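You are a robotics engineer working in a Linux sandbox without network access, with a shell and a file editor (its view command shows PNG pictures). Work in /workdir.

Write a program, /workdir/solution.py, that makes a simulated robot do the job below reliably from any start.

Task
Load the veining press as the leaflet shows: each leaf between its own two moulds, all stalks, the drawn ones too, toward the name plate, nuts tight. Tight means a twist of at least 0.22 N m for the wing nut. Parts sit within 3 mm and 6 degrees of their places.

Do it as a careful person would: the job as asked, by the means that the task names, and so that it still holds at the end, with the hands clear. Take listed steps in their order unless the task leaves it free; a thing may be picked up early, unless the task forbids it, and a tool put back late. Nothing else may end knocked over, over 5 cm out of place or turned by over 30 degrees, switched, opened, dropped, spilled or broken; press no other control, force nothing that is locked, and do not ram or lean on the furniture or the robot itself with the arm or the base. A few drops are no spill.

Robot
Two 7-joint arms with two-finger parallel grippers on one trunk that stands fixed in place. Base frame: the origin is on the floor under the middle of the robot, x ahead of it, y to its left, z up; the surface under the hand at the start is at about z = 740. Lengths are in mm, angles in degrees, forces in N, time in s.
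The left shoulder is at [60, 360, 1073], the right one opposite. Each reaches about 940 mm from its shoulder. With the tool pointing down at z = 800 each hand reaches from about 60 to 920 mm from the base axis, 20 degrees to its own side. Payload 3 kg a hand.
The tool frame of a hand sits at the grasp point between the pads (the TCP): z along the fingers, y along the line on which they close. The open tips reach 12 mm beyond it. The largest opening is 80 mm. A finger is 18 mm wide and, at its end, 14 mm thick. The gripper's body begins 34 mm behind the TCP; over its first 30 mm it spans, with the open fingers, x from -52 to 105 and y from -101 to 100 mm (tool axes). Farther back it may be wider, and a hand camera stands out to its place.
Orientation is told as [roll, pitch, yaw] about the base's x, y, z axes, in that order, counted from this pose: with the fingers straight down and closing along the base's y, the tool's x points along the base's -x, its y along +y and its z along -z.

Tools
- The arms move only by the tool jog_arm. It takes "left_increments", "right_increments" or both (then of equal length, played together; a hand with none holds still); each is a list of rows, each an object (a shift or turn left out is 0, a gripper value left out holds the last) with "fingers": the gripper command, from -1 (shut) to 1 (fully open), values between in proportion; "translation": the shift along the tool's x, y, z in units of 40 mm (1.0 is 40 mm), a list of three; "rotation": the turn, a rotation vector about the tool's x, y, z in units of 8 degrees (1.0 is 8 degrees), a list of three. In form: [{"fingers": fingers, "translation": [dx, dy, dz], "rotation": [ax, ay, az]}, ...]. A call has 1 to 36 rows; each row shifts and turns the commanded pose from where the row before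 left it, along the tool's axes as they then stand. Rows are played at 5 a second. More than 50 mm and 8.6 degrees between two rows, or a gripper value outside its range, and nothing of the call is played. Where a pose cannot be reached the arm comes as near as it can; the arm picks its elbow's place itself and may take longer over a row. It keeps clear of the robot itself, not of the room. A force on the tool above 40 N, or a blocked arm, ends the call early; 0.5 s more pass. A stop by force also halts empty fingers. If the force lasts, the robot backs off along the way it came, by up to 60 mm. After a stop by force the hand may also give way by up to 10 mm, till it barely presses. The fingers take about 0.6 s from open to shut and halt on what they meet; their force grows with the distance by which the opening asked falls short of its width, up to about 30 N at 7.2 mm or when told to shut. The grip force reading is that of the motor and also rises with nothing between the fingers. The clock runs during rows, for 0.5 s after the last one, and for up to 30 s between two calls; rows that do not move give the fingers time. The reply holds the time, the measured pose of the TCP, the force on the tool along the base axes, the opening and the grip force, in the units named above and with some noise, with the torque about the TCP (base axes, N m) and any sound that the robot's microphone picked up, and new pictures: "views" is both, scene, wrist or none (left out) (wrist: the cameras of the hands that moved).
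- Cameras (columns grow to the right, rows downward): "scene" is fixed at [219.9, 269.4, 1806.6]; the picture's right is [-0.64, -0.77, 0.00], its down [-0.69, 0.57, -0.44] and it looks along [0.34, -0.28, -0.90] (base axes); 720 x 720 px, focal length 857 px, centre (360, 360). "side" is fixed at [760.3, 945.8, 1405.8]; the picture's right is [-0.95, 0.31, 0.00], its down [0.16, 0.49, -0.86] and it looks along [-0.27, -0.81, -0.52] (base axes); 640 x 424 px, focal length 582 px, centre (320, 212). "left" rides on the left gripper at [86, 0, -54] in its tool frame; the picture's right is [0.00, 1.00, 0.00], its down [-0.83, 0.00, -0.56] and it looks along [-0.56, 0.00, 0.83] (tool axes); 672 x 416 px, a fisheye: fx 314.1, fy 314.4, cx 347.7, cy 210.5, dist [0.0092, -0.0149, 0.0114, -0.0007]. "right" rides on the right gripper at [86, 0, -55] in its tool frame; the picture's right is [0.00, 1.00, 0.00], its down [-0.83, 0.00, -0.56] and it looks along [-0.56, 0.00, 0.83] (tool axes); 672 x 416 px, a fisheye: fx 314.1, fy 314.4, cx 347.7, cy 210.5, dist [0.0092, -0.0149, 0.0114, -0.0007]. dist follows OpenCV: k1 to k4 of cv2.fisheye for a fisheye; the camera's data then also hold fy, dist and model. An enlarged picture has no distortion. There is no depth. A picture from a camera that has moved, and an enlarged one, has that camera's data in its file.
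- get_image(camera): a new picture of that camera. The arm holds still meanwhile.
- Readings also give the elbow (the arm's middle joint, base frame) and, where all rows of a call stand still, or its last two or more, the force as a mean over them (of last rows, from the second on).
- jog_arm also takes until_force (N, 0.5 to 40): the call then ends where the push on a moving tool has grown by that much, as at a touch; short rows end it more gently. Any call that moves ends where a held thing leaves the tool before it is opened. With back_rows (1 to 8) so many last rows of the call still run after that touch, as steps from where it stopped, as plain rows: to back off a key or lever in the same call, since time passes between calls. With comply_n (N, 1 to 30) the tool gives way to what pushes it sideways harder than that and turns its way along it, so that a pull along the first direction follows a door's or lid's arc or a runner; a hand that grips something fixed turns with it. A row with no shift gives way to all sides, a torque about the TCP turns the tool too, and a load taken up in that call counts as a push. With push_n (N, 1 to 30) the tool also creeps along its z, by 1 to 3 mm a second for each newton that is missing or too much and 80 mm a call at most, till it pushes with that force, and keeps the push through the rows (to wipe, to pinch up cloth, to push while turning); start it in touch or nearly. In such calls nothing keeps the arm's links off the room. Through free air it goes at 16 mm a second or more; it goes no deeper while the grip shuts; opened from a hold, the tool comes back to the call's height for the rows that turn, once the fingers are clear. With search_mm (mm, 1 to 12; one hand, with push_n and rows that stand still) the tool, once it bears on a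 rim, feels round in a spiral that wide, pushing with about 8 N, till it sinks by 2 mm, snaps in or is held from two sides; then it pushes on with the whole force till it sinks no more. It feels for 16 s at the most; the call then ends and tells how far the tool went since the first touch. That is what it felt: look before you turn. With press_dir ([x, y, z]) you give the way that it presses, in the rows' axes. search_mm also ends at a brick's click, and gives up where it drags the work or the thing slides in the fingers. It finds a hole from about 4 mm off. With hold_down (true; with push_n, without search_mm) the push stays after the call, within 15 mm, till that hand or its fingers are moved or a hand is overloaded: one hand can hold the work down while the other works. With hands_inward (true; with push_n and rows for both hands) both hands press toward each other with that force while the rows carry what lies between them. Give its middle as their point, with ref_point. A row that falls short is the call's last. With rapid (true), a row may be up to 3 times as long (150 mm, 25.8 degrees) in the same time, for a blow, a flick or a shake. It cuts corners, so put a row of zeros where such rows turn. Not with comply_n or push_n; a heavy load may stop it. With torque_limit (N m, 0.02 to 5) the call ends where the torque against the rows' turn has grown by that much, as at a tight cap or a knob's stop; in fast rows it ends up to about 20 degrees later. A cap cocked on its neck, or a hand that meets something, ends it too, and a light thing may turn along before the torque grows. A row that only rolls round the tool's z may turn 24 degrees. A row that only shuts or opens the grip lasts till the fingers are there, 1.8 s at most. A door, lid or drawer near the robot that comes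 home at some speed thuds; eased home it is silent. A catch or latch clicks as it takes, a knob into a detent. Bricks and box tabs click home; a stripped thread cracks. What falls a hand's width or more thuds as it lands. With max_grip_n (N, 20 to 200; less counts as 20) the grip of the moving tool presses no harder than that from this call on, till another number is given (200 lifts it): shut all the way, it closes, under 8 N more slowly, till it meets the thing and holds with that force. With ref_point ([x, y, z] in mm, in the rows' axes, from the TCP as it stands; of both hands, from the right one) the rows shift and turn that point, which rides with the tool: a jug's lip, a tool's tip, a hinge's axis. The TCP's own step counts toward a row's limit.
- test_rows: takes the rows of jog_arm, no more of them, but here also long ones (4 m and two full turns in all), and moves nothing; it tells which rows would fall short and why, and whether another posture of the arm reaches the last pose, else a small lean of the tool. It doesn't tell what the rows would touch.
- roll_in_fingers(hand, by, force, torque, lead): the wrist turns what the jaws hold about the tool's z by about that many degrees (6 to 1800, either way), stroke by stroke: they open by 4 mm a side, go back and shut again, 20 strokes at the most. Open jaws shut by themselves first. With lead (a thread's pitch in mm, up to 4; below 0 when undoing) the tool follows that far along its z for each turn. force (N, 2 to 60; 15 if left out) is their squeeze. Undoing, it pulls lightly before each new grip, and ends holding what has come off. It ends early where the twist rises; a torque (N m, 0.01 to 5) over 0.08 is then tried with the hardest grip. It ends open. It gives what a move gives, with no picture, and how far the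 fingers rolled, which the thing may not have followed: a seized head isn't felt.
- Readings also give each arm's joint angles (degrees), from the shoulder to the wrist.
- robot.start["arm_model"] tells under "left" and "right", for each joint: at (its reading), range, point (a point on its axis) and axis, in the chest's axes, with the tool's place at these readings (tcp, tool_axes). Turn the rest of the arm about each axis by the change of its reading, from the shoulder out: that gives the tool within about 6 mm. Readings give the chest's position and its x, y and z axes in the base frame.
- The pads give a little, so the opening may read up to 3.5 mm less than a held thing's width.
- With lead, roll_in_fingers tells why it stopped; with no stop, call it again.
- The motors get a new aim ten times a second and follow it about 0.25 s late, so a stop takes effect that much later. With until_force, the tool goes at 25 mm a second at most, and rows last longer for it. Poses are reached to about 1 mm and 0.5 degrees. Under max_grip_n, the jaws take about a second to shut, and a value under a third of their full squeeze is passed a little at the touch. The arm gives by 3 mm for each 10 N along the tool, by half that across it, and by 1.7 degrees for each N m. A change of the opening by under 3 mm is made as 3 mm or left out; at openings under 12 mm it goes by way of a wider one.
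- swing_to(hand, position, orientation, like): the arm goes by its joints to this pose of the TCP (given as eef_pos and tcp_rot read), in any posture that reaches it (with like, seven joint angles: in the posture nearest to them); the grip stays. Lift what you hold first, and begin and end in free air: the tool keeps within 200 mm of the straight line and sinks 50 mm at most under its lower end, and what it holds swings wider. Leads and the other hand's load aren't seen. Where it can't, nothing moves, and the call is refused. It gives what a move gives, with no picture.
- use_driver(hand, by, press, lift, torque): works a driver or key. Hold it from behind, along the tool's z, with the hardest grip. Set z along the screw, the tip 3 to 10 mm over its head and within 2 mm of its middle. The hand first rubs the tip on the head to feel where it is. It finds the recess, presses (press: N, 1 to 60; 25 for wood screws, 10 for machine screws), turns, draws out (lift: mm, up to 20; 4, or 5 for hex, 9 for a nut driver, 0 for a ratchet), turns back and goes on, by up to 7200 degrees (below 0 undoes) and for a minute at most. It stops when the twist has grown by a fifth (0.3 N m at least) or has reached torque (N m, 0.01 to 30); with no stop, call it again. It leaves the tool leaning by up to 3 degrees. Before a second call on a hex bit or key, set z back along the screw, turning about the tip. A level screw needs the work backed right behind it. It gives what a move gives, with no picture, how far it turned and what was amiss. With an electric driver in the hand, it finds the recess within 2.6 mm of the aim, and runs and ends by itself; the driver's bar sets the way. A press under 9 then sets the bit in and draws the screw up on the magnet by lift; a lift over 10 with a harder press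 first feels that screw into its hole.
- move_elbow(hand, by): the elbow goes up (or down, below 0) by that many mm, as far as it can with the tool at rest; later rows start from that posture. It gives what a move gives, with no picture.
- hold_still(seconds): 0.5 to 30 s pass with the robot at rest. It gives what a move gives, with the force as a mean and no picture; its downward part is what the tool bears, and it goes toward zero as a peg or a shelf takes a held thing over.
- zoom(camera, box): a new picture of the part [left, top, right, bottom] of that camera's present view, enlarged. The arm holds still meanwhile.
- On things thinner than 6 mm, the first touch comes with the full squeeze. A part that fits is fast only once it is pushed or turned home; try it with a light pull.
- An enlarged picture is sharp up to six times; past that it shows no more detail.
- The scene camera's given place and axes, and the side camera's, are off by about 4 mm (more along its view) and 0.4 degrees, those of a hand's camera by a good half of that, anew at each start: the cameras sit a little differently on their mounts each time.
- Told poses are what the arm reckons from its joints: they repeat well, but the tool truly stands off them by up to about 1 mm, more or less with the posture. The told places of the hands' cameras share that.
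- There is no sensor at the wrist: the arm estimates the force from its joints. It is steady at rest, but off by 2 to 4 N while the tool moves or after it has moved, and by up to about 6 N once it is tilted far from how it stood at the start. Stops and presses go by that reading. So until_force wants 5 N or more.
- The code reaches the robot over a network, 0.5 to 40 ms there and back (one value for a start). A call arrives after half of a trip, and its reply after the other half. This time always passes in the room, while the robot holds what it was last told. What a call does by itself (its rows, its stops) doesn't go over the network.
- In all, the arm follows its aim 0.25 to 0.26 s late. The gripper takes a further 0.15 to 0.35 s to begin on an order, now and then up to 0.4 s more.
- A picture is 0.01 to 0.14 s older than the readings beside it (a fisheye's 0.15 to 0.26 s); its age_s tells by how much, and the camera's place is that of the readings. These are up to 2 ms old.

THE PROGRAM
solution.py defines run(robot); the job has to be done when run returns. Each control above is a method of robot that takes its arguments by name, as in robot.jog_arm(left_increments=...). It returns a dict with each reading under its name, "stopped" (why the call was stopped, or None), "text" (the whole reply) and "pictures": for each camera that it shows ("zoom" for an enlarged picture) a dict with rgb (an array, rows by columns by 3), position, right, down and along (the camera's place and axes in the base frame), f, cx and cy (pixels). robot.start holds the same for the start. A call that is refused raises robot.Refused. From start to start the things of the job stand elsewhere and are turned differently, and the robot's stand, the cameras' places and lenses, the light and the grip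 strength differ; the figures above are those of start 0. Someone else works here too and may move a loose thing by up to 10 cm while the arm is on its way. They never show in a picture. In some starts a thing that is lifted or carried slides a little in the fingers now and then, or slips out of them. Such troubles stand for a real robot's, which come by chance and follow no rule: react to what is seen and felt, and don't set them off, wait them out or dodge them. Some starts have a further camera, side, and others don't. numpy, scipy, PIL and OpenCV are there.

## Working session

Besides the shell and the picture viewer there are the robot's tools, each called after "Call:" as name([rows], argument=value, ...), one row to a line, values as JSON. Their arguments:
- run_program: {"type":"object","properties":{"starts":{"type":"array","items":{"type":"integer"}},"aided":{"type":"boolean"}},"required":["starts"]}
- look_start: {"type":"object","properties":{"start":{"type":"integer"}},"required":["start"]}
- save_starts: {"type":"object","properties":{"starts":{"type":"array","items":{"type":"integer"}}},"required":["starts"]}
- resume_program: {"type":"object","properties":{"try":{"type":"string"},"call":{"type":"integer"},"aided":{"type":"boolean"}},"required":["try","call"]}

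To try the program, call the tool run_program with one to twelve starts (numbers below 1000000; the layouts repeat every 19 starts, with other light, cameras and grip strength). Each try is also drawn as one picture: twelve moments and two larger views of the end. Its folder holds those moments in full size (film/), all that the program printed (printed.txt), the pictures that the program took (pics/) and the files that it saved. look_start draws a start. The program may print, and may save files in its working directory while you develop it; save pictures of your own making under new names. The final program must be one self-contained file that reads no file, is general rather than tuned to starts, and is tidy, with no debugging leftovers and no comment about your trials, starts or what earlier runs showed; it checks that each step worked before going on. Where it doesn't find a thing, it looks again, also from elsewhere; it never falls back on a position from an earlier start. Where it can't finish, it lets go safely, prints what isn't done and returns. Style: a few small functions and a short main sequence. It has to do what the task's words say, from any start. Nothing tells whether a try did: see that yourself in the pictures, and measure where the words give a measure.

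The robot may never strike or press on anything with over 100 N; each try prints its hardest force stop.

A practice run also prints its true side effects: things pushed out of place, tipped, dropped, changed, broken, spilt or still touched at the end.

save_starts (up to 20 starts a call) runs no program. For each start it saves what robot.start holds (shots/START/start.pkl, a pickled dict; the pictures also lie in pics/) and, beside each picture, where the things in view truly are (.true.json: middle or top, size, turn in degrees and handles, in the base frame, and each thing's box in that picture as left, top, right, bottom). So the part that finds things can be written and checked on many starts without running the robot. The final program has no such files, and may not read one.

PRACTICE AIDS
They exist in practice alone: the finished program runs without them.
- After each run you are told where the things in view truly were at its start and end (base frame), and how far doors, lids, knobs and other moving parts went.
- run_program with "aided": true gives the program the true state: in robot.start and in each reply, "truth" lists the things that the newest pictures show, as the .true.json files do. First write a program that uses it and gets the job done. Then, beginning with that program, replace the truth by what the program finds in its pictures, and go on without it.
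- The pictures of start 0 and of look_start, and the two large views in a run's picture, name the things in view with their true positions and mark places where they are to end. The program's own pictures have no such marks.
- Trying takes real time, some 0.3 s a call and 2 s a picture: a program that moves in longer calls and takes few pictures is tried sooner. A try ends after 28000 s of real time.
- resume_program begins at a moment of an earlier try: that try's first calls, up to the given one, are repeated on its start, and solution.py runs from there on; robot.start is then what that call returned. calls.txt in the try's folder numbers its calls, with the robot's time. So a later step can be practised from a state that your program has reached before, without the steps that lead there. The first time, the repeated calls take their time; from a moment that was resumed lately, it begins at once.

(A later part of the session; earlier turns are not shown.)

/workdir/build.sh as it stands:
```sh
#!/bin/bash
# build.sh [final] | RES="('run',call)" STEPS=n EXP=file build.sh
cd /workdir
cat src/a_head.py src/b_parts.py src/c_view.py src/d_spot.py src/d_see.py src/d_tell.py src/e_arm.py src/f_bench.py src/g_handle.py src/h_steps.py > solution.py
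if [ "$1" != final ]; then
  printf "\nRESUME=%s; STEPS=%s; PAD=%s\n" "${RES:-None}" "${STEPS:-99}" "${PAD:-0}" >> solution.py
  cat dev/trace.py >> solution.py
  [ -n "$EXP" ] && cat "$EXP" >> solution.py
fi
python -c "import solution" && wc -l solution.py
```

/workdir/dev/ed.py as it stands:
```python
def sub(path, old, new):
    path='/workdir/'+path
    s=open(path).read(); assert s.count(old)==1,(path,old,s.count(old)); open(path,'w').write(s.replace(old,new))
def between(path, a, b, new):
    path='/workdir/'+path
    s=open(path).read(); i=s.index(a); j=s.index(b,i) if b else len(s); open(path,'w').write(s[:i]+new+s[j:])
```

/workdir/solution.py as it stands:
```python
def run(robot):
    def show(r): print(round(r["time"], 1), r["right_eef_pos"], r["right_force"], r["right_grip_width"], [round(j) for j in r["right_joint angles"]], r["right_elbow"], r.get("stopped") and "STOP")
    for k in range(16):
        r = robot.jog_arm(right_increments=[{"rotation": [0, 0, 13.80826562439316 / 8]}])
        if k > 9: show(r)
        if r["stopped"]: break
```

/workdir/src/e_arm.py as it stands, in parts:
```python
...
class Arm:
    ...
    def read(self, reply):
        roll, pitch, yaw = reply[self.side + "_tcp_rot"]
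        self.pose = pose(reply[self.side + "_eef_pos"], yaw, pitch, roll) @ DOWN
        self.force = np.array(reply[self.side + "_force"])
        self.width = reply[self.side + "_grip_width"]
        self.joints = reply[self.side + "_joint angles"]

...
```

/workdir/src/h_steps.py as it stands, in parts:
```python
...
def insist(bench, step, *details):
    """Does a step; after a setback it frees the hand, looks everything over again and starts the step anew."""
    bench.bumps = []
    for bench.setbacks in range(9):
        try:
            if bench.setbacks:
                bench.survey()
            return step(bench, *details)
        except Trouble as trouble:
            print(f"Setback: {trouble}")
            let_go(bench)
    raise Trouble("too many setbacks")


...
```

Call:
resume_program(try="068_start205", call=1080)

```text
start 205: the program ran to its end; ended at 1610 s after 16 calls; force stops 0; side effects: press nut0 is still touched; picture: runs/070_start205/film.png
truly, at the start (base frame, mm): veining press base middle [393.0, 113.0, 789.0], turned -169.0 degrees; blue lower mould middle [570.0, 210.0, 745.0], turned -100.0 degrees; wired rose leaf middle [675.0, 17.0, 755.0], turned -91.0 degrees; blue upper mould middle [682.0, -189.0, 745.0], turned -90.0 degrees; yellow lower mould middle [682.0, 333.0, 745.0], turned -90.0 degrees; wired round leaf middle [678.0, 165.0, 755.0], turned -91.0 degrees; yellow upper mould middle [485.0, -160.0, 745.0], turned -84.0 degrees; red lower mould middle [429.0, 320.0, 745.0], turned -99.0 degrees; wired willow leaf middle [676.0, 91.0, 755.0], turned -91.0 degrees; red upper mould middle [598.0, -128.0, 745.0], turned -96.0 degrees; press bar middle [760.0, 85.0, 746.0], turned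 -96.0 degrees; washer middle [765.0, 301.0, 757.0], turned -91.0 degrees; washer middle [754.0, -96.0, 757.0], turned -93.0 degrees; wing nut middle [752.0, 264.0, 753.0], turned 161.0 degrees; wing nut middle [751.0, -157.0, 759.0], turned -93.0 degrees; cork block middle [694.0, 91.0, 747.0], turned -91.0 degrees
truly, at the end (base frame, mm): veining press base middle [394.0, 115.0, 789.0], turned -170.0 degrees; blue lower mould middle [395.0, 115.0, 763.0], turned -170.0 degrees; wired rose leaf middle [391.0, 135.0, 766.0], turned -170.0 degrees; blue upper mould middle [395.0, 115.0, 773.0], turned -170.0 degrees; yellow lower mould middle [395.0, 115.0, 783.0], turned -170.0 degrees; wired round leaf middle [391.0, 135.0, 786.0], turned -170.0 degrees; yellow upper mould middle [395.0, 115.0, 792.0], turned -170.0 degrees; red lower mould middle [395.0, 116.0, 802.0], turned -170.0 degrees; wired willow leaf middle [392.0, 135.0, 805.0], turned -171.0 degrees; red upper mould middle [395.0, 116.0, 812.0], turned -170.0 degrees; press bar middle [393.0, 116.0, 823.0], turned -170.0 degrees; washer middle [445.0, 124.0, 830.0], turned -153.0 degrees; washer middle [343.0, 107.0, 830.0], turned -28.0 degrees; wing nut middle [343.0, 106.0, 842.0], turned 15.0 degrees; wing nut middle [446.0, 124.0, 842.0], turned 7.0 degrees; cork block middle [663.0, 92.0, 747.0], turned -91.0 degrees
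1606.0 [342.0, 102.6, 852.8] [-2.9, -5.7, 3.6] 3.4 [73, 20, -14, 129, 9, 32, 11] [132.9, -191.0, 1341.9] None
1606.7 [341.9, 102.8, 852.7] [-3.4, -2.9, 0.1] 3.6 [77, 20, -18, 129, 12, 32, 22] [126.0, -186.9, 1342.0] None
1607.4 [341.9, 103.1, 852.7] [-4.0, -4.9, 2.5] 3.6 [79, 21, -20, 129, 13, 32, 35] [123.0, -185.1, 1340.9] None
1608.1 [342.6, 103.3, 852.8] [-5.0, -5.6, 0.9] 8.1 [81, 21, -22, 128, 14, 33, 48] [118.9, -181.9, 1339.9] None
1608.8 [341.6, 103.1, 852.9] [-3.1, -4.9, 0.2] 13.0 [83, 21, -24, 129, 16, 33, 60] [115.0, -180.0, 1339.9] None
1609.5 [340.0, 105.3, 853.2] [-4.5, 0.5, -0.5] 18.5 [85, 22, -25, 128, 17, 33, 72] [110.9, -178.0, 1338.7] None
```

```bash
cd /workdir/dev && python - <<'EOF'
from ed import *
sub('src/h_steps.py','''        except Trouble as trouble:
            print(f"Setback''','''        except (Trouble, bench.arm.robot.Refused) as trouble:
            print(f"Setback''')
EOF
cd .. && ./build.sh final && awk 'length>120' solution.py | wc -l; (python -m pyflakes solution.py 2>&1 | head -5); grep -nE "open\(|pickle|truth|TRACE|print\(|sleep" solution.py; python - <<'EOF'
import ast,re
s=open('/workdir/solution.py').read()
print([n.name for n in ast.walk(ast.parse(s)) if isinstance(n,ast.FunctionDef) and len(re.findall(r'\b'+n.name+r'\b',s))<2])
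EOF
cp solution.py dev/final_v2.py; md5sum solution.py
```

```text
1351 solution.py
0
python3.13: No module named pyflakes
1330:            print(f"Setback: {trouble}")
1351:        print(f"Stopped: {trouble}. Not done: {', '.join(step[0] for step in steps)}")
[]
08f14a1c6597e476404852cab217bf29  solution.py
```

Call:
run_program(starts=[212,213,214,215,216,217,218,223,224,226])

```text
start 212: the program ran to its end; ended at 1662 s after 1132 calls; force stops 0; side effects: none; picture: runs/071_start212/film.png
truly, at the start (base frame, mm): veining press base middle [511.0, 146.0, 789.0], turned 117.0 degrees; blue lower mould middle [627.0, 342.0, 745.0], turned -74.0 degrees; wired rose leaf middle [675.0, 42.0, 755.0], turned -81.0 degrees; blue upper mould middle [728.0, -106.0, 745.0], turned -87.0 degrees; yellow lower mould middle [746.0, 350.0, 745.0], turned -84.0 degrees; wired round leaf middle [653.0, 188.0, 755.0], turned -81.0 degrees; yellow upper mould middle [514.0, -91.0, 745.0], turned -69.0 degrees; red lower mould middle [492.0, 355.0, 745.0], turned -74.0 degrees; wired willow leaf middle [664.0, 115.0, 755.0], turned -81.0 degrees; red upper mould middle [634.0, -83.0, 745.0], turned -91.0 degrees; press bar middle [811.0, 174.0, 746.0], turned -93.0 degrees; washer middle [816.0, 366.0, 757.0], turned -90.0 degrees; washer middle [816.0, -34.0, 757.0], turned -90.0 degrees; wing nut middle [816.0, 305.0, 759.0], turned -90.0 degrees; wing nut middle [803.0, -93.0, 754.0], turned 44.0 degrees; cork block middle [682.0, 118.0, 747.0], turned -81.0 degrees
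truly, at the end (base frame, mm): veining press base middle [510.0, 146.0, 789.0], turned 116.0 degrees; blue lower mould middle [511.0, 147.0, 763.0], turned 116.0 degrees; wired rose leaf middle [528.0, 156.0, 766.0], turned 117.0 degrees; blue upper mould middle [510.0, 146.0, 773.0], turned 117.0 degrees; yellow lower mould middle [510.0, 147.0, 783.0], turned 116.0 degrees; wired round leaf middle [528.0, 156.0, 786.0], turned 117.0 degrees; yellow upper mould middle [510.0, 147.0, 793.0], turned 117.0 degrees; red lower mould middle [511.0, 146.0, 802.0], turned 116.0 degrees; wired willow leaf middle [527.0, 154.0, 805.0], turned 116.0 degrees; red upper mould middle [511.0, 146.0, 812.0], turned 117.0 degrees; press bar middle [510.0, 146.0, 823.0], turned -63.0 degrees; washer middle [533.0, 100.0, 830.0], turned -130.0 degrees; washer middle [487.0, 193.0, 830.0], turned -130.0 degrees; wing nut middle [533.0, 100.0, 842.0], turned -164.0 degrees; wing nut middle [487.0, 193.0, 842.0], turned 13.0 degrees; wreath arc middle [555.0, -495.0, 751.0], turned 0.0 degrees
Setback: the fingers are blocked

start 213: the program ran to its end; ended at 1501 s after 1071 calls; force stops 0; side effects: none; picture: runs/071_start213/film.png
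truly, at the start (base frame, mm): veining press base middle [481.0, 254.0, 789.0], turned -15.0 degrees; blue lower mould middle [579.0, 461.0, 745.0], turned -64.0 degrees; wired rose leaf middle [634.0, 129.0, 755.0], turned -102.0 degrees; blue upper mould middle [690.0, -24.0, 745.0], turned -98.0 degrees; yellow lower mould middle [696.0, 483.0, 745.0], turned -84.0 degrees; wired round leaf middle [665.0, 274.0, 755.0], turned -102.0 degrees; yellow upper mould middle [456.0, 53.0, 745.0], turned -124.0 degrees; red lower mould middle [428.0, 466.0, 745.0], turned -74.0 degrees; wired willow leaf middle [650.0, 202.0, 755.0], turned -102.0 degrees; red upper mould middle [584.0, -16.0, 745.0], turned -110.0 degrees; press bar middle [760.0, 246.0, 746.0], turned -92.0 degrees; washer middle [766.0, 466.0, 757.0], turned -90.0 degrees; washer middle [766.0, 66.0, 757.0], turned -90.0 degrees; wing nut middle [766.0, 405.0, 759.0], turned -90.0 degrees; wing nut middle [766.0, 5.0, 759.0], turned -90.0 degrees; cork block middle [667.0, 198.0, 747.0], turned -102.0 degrees
truly, at the end (base frame, mm): veining press base middle [481.0, 255.0, 789.0], turned -15.0 degrees; blue lower mould middle [482.0, 256.0, 763.0], turned -15.0 degrees; wired rose leaf middle [477.0, 237.0, 766.0], turned -15.0 degrees; blue upper mould middle [481.0, 255.0, 773.0], turned -16.0 degrees; yellow lower mould middle [481.0, 255.0, 783.0], turned -15.0 degrees; wired round leaf middle [476.0, 237.0, 786.0], turned -15.0 degrees; yellow upper mould middle [481.0, 255.0, 793.0], turned -15.0 degrees; red lower mould middle [481.0, 255.0, 802.0], turned -15.0 degrees; wired willow leaf middle [476.0, 237.0, 805.0], turned -15.0 degrees; red upper mould middle [482.0, 255.0, 812.0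], turned -16.0 degrees; press bar middle [482.0, 255.0, 823.0], turned -15.0 degrees; washer middle [431.0, 269.0, 830.0], turned -112.0 degrees; washer middle [532.0, 241.0, 830.0], turned -108.0 degrees; wing nut middle [431.0, 269.0, 842.0], turned -149.0 degrees; wing nut middle [531.0, 241.0, 842.0], turned -140.0 degrees; wreath arc middle [505.0, -395.0, 751.0], turned 0.0 degrees
Setback: the washer has slipped in the fingers

start 214: the program ran to its end; ended at 1633 s after 1106 calls; force stops 0; side effects: none; picture: runs/071_start214/film.png
truly, at the start (base frame, mm): veining press base middle [406.0, 161.0, 789.0], turned 65.0 degrees; blue lower mould middle [590.0, 388.0, 745.0], turned -79.0 degrees; wired rose leaf middle [562.0, 90.0, 755.0], turned -99.0 degrees; blue upper mould middle [687.0, -114.0, 745.0], turned -99.0 degrees; yellow lower mould middle [681.0, 369.0, 745.0], turned -93.0 degrees; wired round leaf middle [584.0, 237.0, 755.0], turned -99.0 degrees; yellow upper mould middle [380.0, -33.0, 745.0], turned -106.0 degrees; red lower mould middle [427.0, 361.0, 745.0], turned -90.0 degrees; wired willow leaf middle [573.0, 163.0, 755.0], turned -99.0 degrees; red upper mould middle [486.0, -123.0, 745.0], turned -87.0 degrees; press bar middle [759.0, 157.0, 746.0], turned -89.0 degrees; washer middle [755.0, 394.0, 757.0], turned -86.0 degrees; washer middle [765.0, -6.0, 757.0], turned -93.0 degrees; wing nut middle [760.0, 333.0, 759.0], turned -86.0 degrees; wing nut middle [762.0, -67.0, 759.0], turned -93.0 degrees; cork block middle [591.0, 161.0, 747.0], turned -99.0 degrees
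truly, at the end (base frame, mm): veining press base middle [406.0, 161.0, 789.0], turned 65.0 degrees; blue lower mould middle [405.0, 160.0, 763.0], turned 65.0 degrees; wired rose leaf middle [422.0, 152.0, 766.0], turned 66.0 degrees; blue upper mould middle [406.0, 160.0, 773.0], turned 65.0 degrees; yellow lower mould middle [406.0, 160.0, 783.0], turned 66.0 degrees; wired round leaf middle [424.0, 152.0, 786.0], turned 66.0 degrees; yellow upper mould middle [406.0, 161.0, 793.0], turned 66.0 degrees; red lower mould middle [406.0, 160.0, 803.0], turned 65.0 degrees; wired willow leaf middle [423.0, 152.0, 806.0], turned 65.0 degrees; red upper mould middle [406.0, 160.0, 812.0], turned 65.0 degrees; press bar middle [406.0, 161.0, 823.0], turned -115.0 degrees; washer middle [385.0, 114.0, 830.0], turned -147.0 degrees; washer middle [428.0, 208.0, 830.0], turned -158.0 degrees; wing nut middle [384.0, 113.0, 842.0], turned -149.0 degrees; wing nut middle [427.0, 208.0, 842.0], turned 32.0 degrees; wreath arc middle [505.0, -495.0, 751.0], turned 0.0 degrees
Setback: the blue mould is not seated
Setback: the yellow mould is not in the fingers

start 215: the program ran to its end; ended at 1452 s after 976 calls; force stops 0; side effects: none; picture: runs/071_start215/film.png
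truly, at the start (base frame, mm): veining press base middle [545.0, 110.0, 789.0], turned 109.0 degrees; blue lower mould middle [509.0, 326.0, 745.0], turned -83.0 degrees; wired rose leaf middle [708.0, 13.0, 755.0], turned -85.0 degrees; blue upper mould middle [680.0, -119.0, 745.0], turned -102.0 degrees; yellow lower mould middle [682.0, 305.0, 745.0], turned -93.0 degrees; wired round leaf middle [695.0, 160.0, 755.0], turned -85.0 degrees; yellow upper mould middle [407.0, -149.0, 745.0], turned -114.0 degrees; red lower mould middle [389.0, 208.0, 745.0], turned -103.0 degrees; wired willow leaf middle [701.0, 86.0, 755.0], turned -85.0 degrees; red upper mould middle [563.0, -165.0, 745.0], turned -65.0 degrees; press bar middle [509.0, -23.0, 746.0], turned 175.0 degrees; washer middle [760.0, 355.0, 757.0], turned -88.0 degrees; washer middle [766.0, -84.0, 757.0], turned -90.0 degrees; wing nut middle [761.0, 294.0, 759.0], turned -88.0 degrees; wing nut middle [766.0, -145.0, 759.0], turned -90.0 degrees; red rose pick middle [677.0, -427.0, 769.0], turned -90.0 degrees
truly, at the end (base frame, mm): veining press base middle [545.0, 110.0, 789.0], turned 109.0 degrees; blue lower mould middle [545.0, 111.0, 763.0], turned 109.0 degrees; wired rose leaf middle [563.0, 118.0, 766.0], turned 109.0 degrees; blue upper mould middle [546.0, 110.0, 773.0], turned 109.0 degrees; yellow lower mould middle [545.0, 110.0, 783.0], turned 109.0 degrees; wired round leaf middle [564.0, 116.0, 786.0], turned 109.0 degrees; yellow upper mould middle [545.0, 111.0, 793.0], turned 109.0 degrees; red lower mould middle [546.0, 110.0, 802.0], turned 109.0 degrees; wired willow leaf middle [564.0, 116.0, 805.0], turned 109.0 degrees; red upper mould middle [545.0, 111.0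, 812.0], turned 110.0 degrees; press bar middle [545.0, 110.0, 823.0], turned 109.0 degrees; washer middle [563.0, 62.0, 830.0], turned -143.0 degrees; washer middle [528.0, 159.0, 830.0], turned -22.0 degrees; wing nut middle [562.0, 61.0, 842.0], turned 180.0 degrees; wing nut middle [528.0, 159.0, 842.0], turned -34.0 degrees; wreath arc middle [505.0, -545.0, 751.0], turned 0.0 degrees

start 216: the program ran to its end; ended at 1810 s after 1257 calls; force stops 0; side effects: none; picture: runs/071_start216/film.png
truly, at the start (base frame, mm): veining press base middle [508.0, 131.0, 789.0], turned -108.0 degrees; blue lower mould middle [605.0, 353.0, 745.0], turned -82.0 degrees; wired rose leaf middle [659.0, 77.0, 755.0], turned -92.0 degrees; blue upper mould middle [683.0, -132.0, 745.0], turned -75.0 degrees; yellow lower mould middle [693.0, 378.0, 745.0], turned 85.0 degrees; wired round leaf middle [664.0, 225.0, 755.0], turned -92.0 degrees; yellow upper mould middle [495.0, -56.0, 745.0], turned -106.0 degrees; red lower mould middle [491.0, 368.0, 745.0], turned -82.0 degrees; wired willow leaf middle [661.0, 151.0, 755.0], turned -92.0 degrees; red upper mould middle [591.0, -118.0, 745.0], turned -92.0 degrees; press bar middle [768.0, 130.0, 746.0], turned -90.0 degrees; washer middle [766.0, 366.0, 757.0], turned -90.0 degrees; washer middle [766.0, -34.0, 757.0], turned -90.0 degrees; wing nut middle [766.0, 305.0, 759.0], turned -90.0 degrees; wing nut middle [764.0, -81.0, 756.0], turned -103.0 degrees; red rose pick middle [677.0, -377.0, 769.0], turned -90.0 degrees
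truly, at the end (base frame, mm): veining press base middle [507.0, 131.0, 789.0], turned -108.0 degrees; blue lower mould middle [507.0, 131.0, 763.0], turned -107.0 degrees; wired rose leaf middle [488.0, 137.0, 766.0], turned -109.0 degrees; blue upper mould middle [507.0, 131.0, 773.0], turned -107.0 degrees; yellow lower mould middle [507.0, 131.0, 783.0], turned -108.0 degrees; wired round leaf middle [489.0, 136.0, 786.0], turned -108.0 degrees; yellow upper mould middle [506.0, 130.0, 793.0], turned -108.0 degrees; red lower mould middle [507.0, 130.0, 802.0], turned -107.0 degrees; wired willow leaf middle [489.0, 137.0, 805.0], turned -109.0 degrees; red upper mould middle [507.0, 131.0, 812.0], turned -107.0 degrees; press bar middle [507.0, 130.0, 823.0], turned -107.0 degrees; washer middle [523.0, 180.0, 830.0], turned -119.0 degrees; washer middle [491.0, 81.0, 830.0], turned -22.0 degrees; wing nut middle [523.0, 180.0, 842.0], turned -156.0 degrees; wing nut middle [491.0, 81.0, 842.0], turned -170.0 degrees; wreath arc middle [505.0, -495.0, 751.0], turned 0.0 degrees
Setback: the left arm was stopped: stopped in row 3 (left hand): the held thing left the tool; the commanded pose is now the measured one
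Setback: the left arm was stopped: stopped in row 5 (left hand): the held thing left the tool; the commanded pose is now the measured one
Setback: the left arm was stopped: stopped in row 3 (left hand): the held thing left the tool; the commanded pose is now the measured one

start 217: the program ran to its end; ended at 1586 s after 1083 calls; force stops 0; side effects: none; picture: runs/071_start217/film.png
truly, at the start (base frame, mm): veining press base middle [510.0, 120.0, 789.0], turned -7.0 degrees; blue lower mould middle [577.0, 391.0, 745.0], turned -112.0 degrees; wired rose leaf middle [663.0, 58.0, 755.0], turned -99.0 degrees; blue upper mould middle [693.0, -152.0, 745.0], turned -83.0 degrees; yellow lower mould middle [686.0, 390.0, 745.0], turned -83.0 degrees; wired round leaf middle [686.0, 204.0, 755.0], turned -99.0 degrees; yellow upper mould middle [437.0, -58.0, 745.0], turned -72.0 degrees; red lower mould middle [450.0, 347.0, 745.0], turned 88.0 degrees; wired willow leaf middle [674.0, 131.0, 755.0], turned -99.0 degrees; red upper mould middle [590.0, -127.0, 745.0], turned -76.0 degrees; press bar middle [765.0, 160.0, 746.0], turned -90.0 degrees; washer middle [766.0, 366.0, 757.0], turned -90.0 degrees; washer middle [766.0, -34.0, 757.0], turned -90.0 degrees; wing nut middle [761.0, 285.0, 754.0], turned 138.0 degrees; wing nut middle [766.0, -95.0, 759.0], turned -90.0 degrees; cork block middle [692.0, 129.0, 747.0], turned -99.0 degrees
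truly, at the end (base frame, mm): veining press base middle [510.0, 120.0, 789.0], turned -7.0 degrees; blue lower mould middle [509.0, 119.0, 763.0], turned -8.0 degrees; wired rose leaf middle [507.0, 100.0, 766.0], turned -8.0 degrees; blue upper mould middle [510.0, 120.0, 773.0], turned -8.0 degrees; yellow lower mould middle [510.0, 119.0, 783.0], turned -8.0 degrees; wired round leaf middle [509.0, 100.0, 786.0], turned -8.0 degrees; yellow upper mould middle [510.0, 119.0, 793.0], turned -8.0 degrees; red lower mould middle [509.0, 119.0, 802.0], turned -7.0 degrees; wired willow leaf middle [507.0, 99.0, 805.0], turned -7.0 degrees; red upper mould middle [510.0, 119.0, 812.0], turned -8.0 degrees; press bar middle [510.0, 119.0, 823.0], turned -8.0 degrees; washer middle [458.0, 126.0, 830.0], turned -151.0 degrees; washer middle [561.0, 112.0, 830.0], turned -20.0 degrees; wing nut middle [561.0, 113.0, 842.0], turned -150.0 degrees; wing nut middle [458.0, 126.0, 842.0], turned -8.0 degrees; wreath arc middle [505.0, -495.0, 751.0], turned 0.0 degrees

start 218: the program ran to its end; ended at 1689 s after 1123 calls; force stops 0; side effects: none; picture: runs/071_start218/film.png
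truly, at the start (base frame, mm): veining press base middle [533.0, 173.0, 789.0], turned -137.0 degrees; blue lower mould middle [636.0, 401.0, 745.0], turned -78.0 degrees; wired rose leaf middle [697.0, 73.0, 755.0], turned -93.0 degrees; blue upper mould middle [727.0, -121.0, 745.0], turned 100.0 degrees; yellow lower mould middle [727.0, 358.0, 745.0], turned -94.0 degrees; wired round leaf middle [704.0, 221.0, 755.0], turned -93.0 degrees; yellow upper mould middle [524.0, -11.0, 745.0], turned -85.0 degrees; red lower mould middle [520.0, 368.0, 745.0], turned -115.0 degrees; wired willow leaf middle [700.0, 147.0, 755.0], turned -93.0 degrees; red upper mould middle [624.0, -58.0, 745.0], turned -79.0 degrees; press bar middle [812.0, 115.0, 746.0], turned -93.0 degrees; washer middle [814.0, 306.0, 757.0], turned -89.0 degrees; washer middle [816.0, -34.0, 757.0], turned -90.0 degrees; wing nut middle [815.0, 245.0, 759.0], turned -89.0 degrees; wing nut middle [799.0, -115.0, 753.0], turned -42.0 degrees; red rose pick middle [727.0, -377.0, 769.0], turned -90.0 degrees
truly, at the end (base frame, mm): veining press base middle [532.0, 173.0, 789.0], turned -137.0 degrees; blue lower mould middle [533.0, 173.0, 763.0], turned -137.0 degrees; wired rose leaf middle [520.0, 187.0, 766.0], turned -137.0 degrees; blue upper mould middle [533.0, 173.0, 773.0], turned -137.0 degrees; yellow lower mould middle [532.0, 172.0, 783.0], turned -137.0 degrees; wired round leaf middle [519.0, 187.0, 786.0], turned -138.0 degrees; yellow upper mould middle [533.0, 173.0, 793.0], turned -137.0 degrees; red lower mould middle [532.0, 173.0, 802.0], turned -137.0 degrees; wired willow leaf middle [519.0, 187.0, 805.0], turned -137.0 degrees; red upper mould middle [532.0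, 174.0, 812.0], turned -137.0 degrees; press bar middle [532.0, 173.0, 823.0], turned -137.0 degrees; washer middle [494.0, 138.0, 830.0], turned -142.0 degrees; washer middle [570.0, 209.0, 830.0], turned -118.0 degrees; wing nut middle [570.0, 208.0, 842.0], turned -144.0 degrees; wing nut middle [494.0, 138.0, 842.0], turned -175.0 degrees; wreath arc middle [555.0, -495.0, 751.0], turned 0.0 degrees
Setback: the fingers are blocked

start 223: the program ran to its end; ended at 2195 s after 1477 calls; force stops 0; side effects: none; picture: runs/071_start223/film.png
truly, at the start (base frame, mm): veining press base middle [540.0, -7.0, 789.0], turned 71.0 degrees; blue lower mould middle [584.0, 268.0, 745.0], turned -97.0 degrees; wired rose leaf middle [680.0, -44.0, 755.0], turned -90.0 degrees; blue upper mould middle [669.0, -164.0, 745.0], turned -95.0 degrees; yellow lower mould middle [682.0, 251.0, 745.0], turned -88.0 degrees; wired round leaf middle [680.0, 104.0, 755.0], turned -90.0 degrees; yellow upper mould middle [463.0, -194.0, 745.0], turned -76.0 degrees; red lower mould middle [419.0, 250.0, 745.0], turned -58.0 degrees; wired willow leaf middle [680.0, 30.0, 755.0], turned -90.0 degrees; red upper mould middle [563.0, -233.0, 745.0], turned -91.0 degrees; press bar middle [762.0, 37.0, 746.0], turned -92.0 degrees; washer middle [760.0, 285.0, 757.0], turned -87.0 degrees; washer middle [757.0, -150.0, 757.0], turned -91.0 degrees; wing nut middle [763.0, 224.0, 759.0], turned -87.0 degrees; wing nut middle [744.0, -214.0, 754.0], turned 83.0 degrees; cork block middle [698.0, 30.0, 747.0], turned -90.0 degrees
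truly, at the end (base frame, mm): veining press base middle [540.0, -7.0, 789.0], turned 72.0 degrees; blue lower mould middle [540.0, -6.0, 763.0], turned 71.0 degrees; wired rose leaf middle [559.0, -12.0, 766.0], turned 71.0 degrees; blue upper mould middle [539.0, -6.0, 773.0], turned 72.0 degrees; yellow lower mould middle [540.0, -6.0, 783.0], turned 72.0 degrees; wired round leaf middle [559.0, -12.0, 786.0], turned 72.0 degrees; yellow upper mould middle [540.0, -7.0, 793.0], turned 72.0 degrees; red lower mould middle [540.0, -7.0, 802.0], turned 71.0 degrees; wired willow leaf middle [558.0, -13.0, 805.0], turned 71.0 degrees; red upper mould middle [540.0, -6.0, 812.0], turned 72.0 degrees; press bar middle [540.0, -7.0, 823.0], turned -109.0 degrees; washer middle [524.0, -56.0, 830.0], turned -142.0 degrees; washer middle [557.0, 43.0, 830.0], turned -16.0 degrees; wing nut middle [524.0, -56.0, 842.0], turned -177.0 degrees; wing nut middle [556.0, 43.0, 842.0], turned -172.0 degrees; wreath arc middle [505.0, -595.0, 751.0], turned 0.0 degrees
Setback: the left arm was stopped: stopped in row 7 (left hand): the held thing left the tool; the commanded pose is now the measured one
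Setback: the left arm was stopped: stopped in row 6 (left hand): the held thing left the tool; the commanded pose is now the measured one
Setback: the right arm was stopped: stopped in row 7 (right hand): the held thing left the tool; the commanded pose is now the measured one
Setback: the wing nut has slipped in the fingers

start 224: the program ran to its end; ended at 1961 s after 1287 calls; force stops 0; side effects: none; picture: runs/071_start224/film.png
truly, at the start (base frame, mm): veining press base middle [393.0, 114.0, 789.0], turned -169.0 degrees; blue lower mould middle [570.0, 210.0, 745.0], turned -100.0 degrees; wired rose leaf middle [675.0, 17.0, 755.0], turned -91.0 degrees; blue upper mould middle [682.0, -189.0, 745.0], turned -90.0 degrees; yellow lower mould middle [682.0, 333.0, 745.0], turned -90.0 degrees; wired round leaf middle [678.0, 165.0, 755.0], turned -91.0 degrees; yellow upper mould middle [485.0, -160.0, 745.0], turned -84.0 degrees; red lower mould middle [429.0, 320.0, 745.0], turned -99.0 degrees; wired willow leaf middle [676.0, 91.0, 755.0], turned -91.0 degrees; red upper mould middle [598.0, -128.0, 745.0], turned -96.0 degrees; press bar middle [760.0, 86.0, 746.0], turned -96.0 degrees; washer middle [765.0, 301.0, 757.0], turned -91.0 degrees; washer middle [754.0, -96.0, 757.0], turned -93.0 degrees; wing nut middle [752.0, 264.0, 753.0], turned 161.0 degrees; wing nut middle [752.0, -157.0, 759.0], turned -93.0 degrees; red rose pick middle [677.0, -427.0, 769.0], turned -90.0 degrees
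truly, at the end (base frame, mm): veining press base middle [393.0, 113.0, 789.0], turned -169.0 degrees; blue lower mould middle [393.0, 113.0, 763.0], turned -169.0 degrees; wired rose leaf middle [389.0, 133.0, 766.0], turned -169.0 degrees; blue upper mould middle [393.0, 114.0, 773.0], turned -168.0 degrees; yellow lower mould middle [394.0, 114.0, 783.0], turned -168.0 degrees; wired round leaf middle [390.0, 132.0, 786.0], turned -168.0 degrees; yellow upper mould middle [393.0, 113.0, 793.0], turned -169.0 degrees; red lower mould middle [392.0, 113.0, 802.0], turned -169.0 degrees; wired willow leaf middle [389.0, 132.0, 805.0], turned -169.0 degrees; red upper mould middle [394.0, 113.0, 812.0], turned -169.0 degrees; press bar middle [393.0, 114.0, 823.0], turned -168.0 degrees; washer middle [444.0, 124.0, 830.0], turned -148.0 degrees; washer middle [342.0, 103.0, 830.0], turned -26.0 degrees; wing nut middle [342.0, 103.0, 842.0], turned -157.0 degrees; wing nut middle [444.0, 124.0, 842.0], turned 7.0 degrees; wreath arc middle [505.0, -545.0, 751.0], turned 0.0 degrees
Setback: the right arm was stopped: stopped in row 4 (right hand): the held thing left the tool; the commanded pose is now the measured one
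Setback: the right arm was stopped: stopped in row 9 (right hand): the held thing left the tool; the commanded pose is now the measured one

start 226: the program ran to its end; ended at 1621 s after 1090 calls; force stops 0; side effects: none; picture: runs/071_start226/film.png
truly, at the start (base frame, mm): veining press base middle [508.0, 44.0, 789.0], turned -143.0 degrees; blue lower mould middle [651.0, 305.0, 745.0], turned -101.0 degrees; wired rose leaf middle [695.0, 24.0, 755.0], turned -80.0 degrees; blue upper mould middle [735.0, -174.0, 745.0], turned -105.0 degrees; yellow lower mould middle [736.0, 317.0, 745.0], turned -89.0 degrees; wired round leaf middle [670.0, 170.0, 755.0], turned -80.0 degrees; yellow upper mould middle [547.0, -152.0, 745.0], turned -94.0 degrees; red lower mould middle [420.0, 267.0, 745.0], turned -68.0 degrees; wired willow leaf middle [683.0, 97.0, 755.0], turned -80.0 degrees; red upper mould middle [637.0, -154.0, 745.0], turned -98.0 degrees; press bar middle [813.0, 113.0, 746.0], turned -86.0 degrees; washer middle [804.0, 309.0, 757.0], turned -88.0 degrees; washer middle [816.0, -84.0, 757.0], turned -90.0 degrees; wing nut middle [808.0, 264.0, 755.0], turned 83.0 degrees; wing nut middle [816.0, -145.0, 759.0], turned -90.0 degrees; cork block middle [700.0, 100.0, 747.0], turned -80.0 degrees
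truly, at the end (base frame, mm): veining press base middle [507.0, 44.0, 789.0], turned -143.0 degrees; blue lower mould middle [507.0, 45.0, 763.0], turned -143.0 degrees; wired rose leaf middle [496.0, 60.0, 766.0], turned -144.0 degrees; blue upper mould middle [508.0, 45.0, 773.0], turned -144.0 degrees; yellow lower mould middle [508.0, 45.0, 783.0], turned -144.0 degrees; wired round leaf middle [496.0, 60.0, 786.0], turned -144.0 degrees; yellow upper mould middle [508.0, 45.0, 792.0], turned -144.0 degrees; red lower mould middle [508.0, 44.0, 802.0], turned -143.0 degrees; wired willow leaf middle [497.0, 60.0, 805.0], turned -144.0 degrees; red upper mould middle [507.0, 45.0, 812.0], turned -143.0 degrees; press bar middle [507.0, 45.0, 823.0], turned -144.0 degrees; washer middle [549.0, 75.0, 830.0], turned -147.0 degrees; washer middle [466.0, 14.0, 830.0], turned -23.0 degrees; wing nut middle [549.0, 75.0, 842.0], turned -167.0 degrees; wing nut middle [466.0, 13.0, 842.0], turned -6.0 degrees; wreath arc middle [555.0, -545.0, 751.0], turned 0.0 degrees
```

```bash
cd /workdir && python - <<'EOF'
import numpy as np
# base; 9 stacked parts; bar (x y yaw); 2 washers, 2 nuts (x y)
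D={212:"510 146 116 511 147 116 528 156 117 510 146 117 510 147 116 528 156 117 510 147 117 511 146 116 527 154 116 511 146 117 510 146 -63|533 100 487 193 533 100 487 193",
213:"481 255 -15 482 256 -15 477 237 -15 481 255 -16 481 255 -15 476 237 -15 481 255 -15 481 255 -15 476 237 -15 482 255 -16 482 255 -15|431 269 532 241 431 269 531 241",
214:"406 161 65 405 160 65 422 152 66 406 160 65 406 160 66 424 152 66 406 161 66 406 160 65 423 152 65 406 160 65 406 161 -115|385 114 428 208 384 113 427 208",
215:"545 110 109 545 111 109 563 118 109 546 110 109 545 110 109 564 116 109 545 111 109 546 110 109 564 116 109 545 111 110 545 110 109|563 62 528 159 562 61 528 159",
216:"507 131 -108 507 131 -107 488 137 -109 507 131 -107 507 131 -108 489 136 -108 506 130 -108 507 130 -107 489 137 -109 507 131 -107 507 130 -107|523 180 491 81 523 180 491 81",
217:"510 120 -7 509 119 -8 507 100 -8 510 120 -8 510 119 -8 509 100 -8 510 119 -8 509 119 -7 507 99 -7 510 119 -8 510 119 -8|458 126 561 112 561 113 458 126",
218:"532 173 -137 533 173 -137 520 187 -137 533 173 -137 532 172 -137 519 187 -138 533 173 -137 532 173 -137 519 187 -137 532 174 -137 532 173 -137|494 138 570 209 570 208 494 138",
223:"540 -7 72 540 -6 71 559 -12 71 539 -6 72 540 -6 72 559 -12 72 540 -7 72 540 -7 71 558 -13 71 540 -6 72 540 -7 -109|524 -56 557 43 524 -56 556 43",
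224:"393 113 -169 393 113 -169 389 133 -169 393 114 -168 394 114 -168 390 132 -168 393 113 -169 392 113 -169 389 132 -169 394 113 -169 393 114 -168|444 124 342 103 342 103 444 124",
226:"507 44 -143 507 45 -143 496 60 -144 508 45 -144 508 45 -144 496 60 -144 508 45 -144 508 44 -143 497 60 -144 507 45 -143 507 45 -144|549 75 466 14 549 75 466 13"}
for k,s in D.items():
    a,b=s.split('|'); P=np.array(a.split(),float).reshape(-1,3); N=np.array(b.split(),float).reshape(-1,2)
    c,t=P[0,:2],np.radians(P[0,2]); ex,ey=np.array([np.cos(t),np.sin(t)]),np.array([-np.sin(t),np.cos(t)])
    d=[np.linalg.norm(p[:2]-c+20*ey*(i in(1,4,7))) for i,p in enumerate(P[1:])]+[min(np.linalg.norm(n-c-x*ex) for x in(-52,52)) for n in N]
    ang=[abs((p[2]-P[0,2]+180)%360-180) for p in P[1:-1]]+[abs((P[-1,2]-P[0,2]+90)%180-90)]
    print(k,f"worst {max(d):.1f} mm, {max(ang):.0f} deg")
EOF
md5sum solution.py runs/071_start223/solution.py; grep -l "Stopped" runs/071*/printed.txt; cat runs/071*/printed.txt | grep -c "left the tool"
```

```text
212 worst 1.4 mm, 1 deg
213 worst 1.8 mm, 1 deg
214 worst 2.2 mm, 1 deg
215 worst 1.7 mm, 1 deg
216 worst 1.6 mm, 1 deg
217 worst 1.8 mm, 1 deg
218 worst 1.8 mm, 1 deg
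223 worst 1.4 mm, 1 deg
224 worst 1.4 mm, 1 deg
226 worst 2.0 mm, 1 deg
08f14a1c6597e476404852cab217bf29  solution.py
08f14a1c6597e476404852cab217bf29  runs/071_start223/solution.py
8
```

View /workdir/runs/071_start223/film.png

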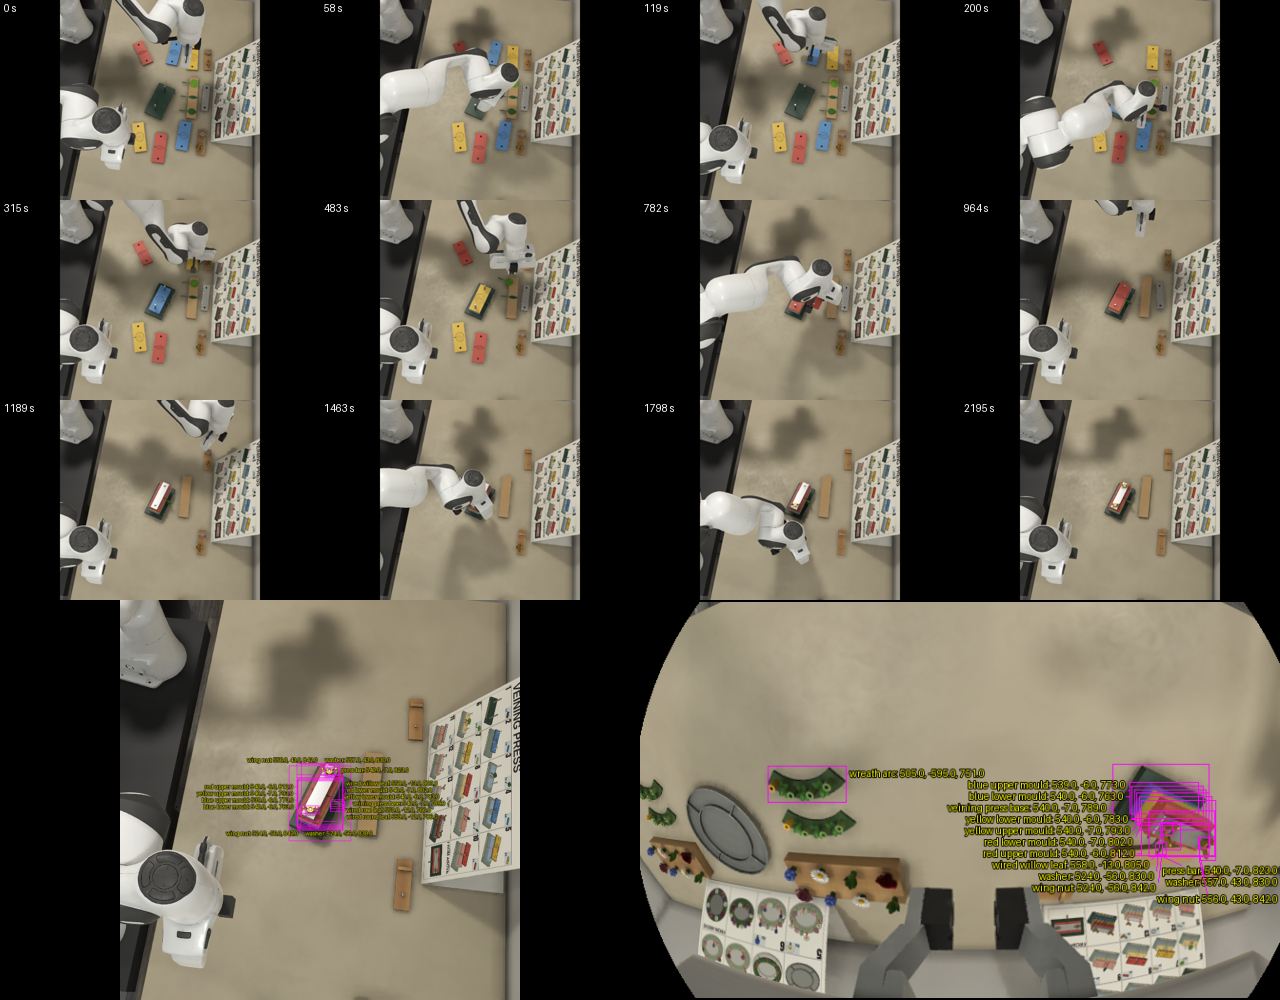

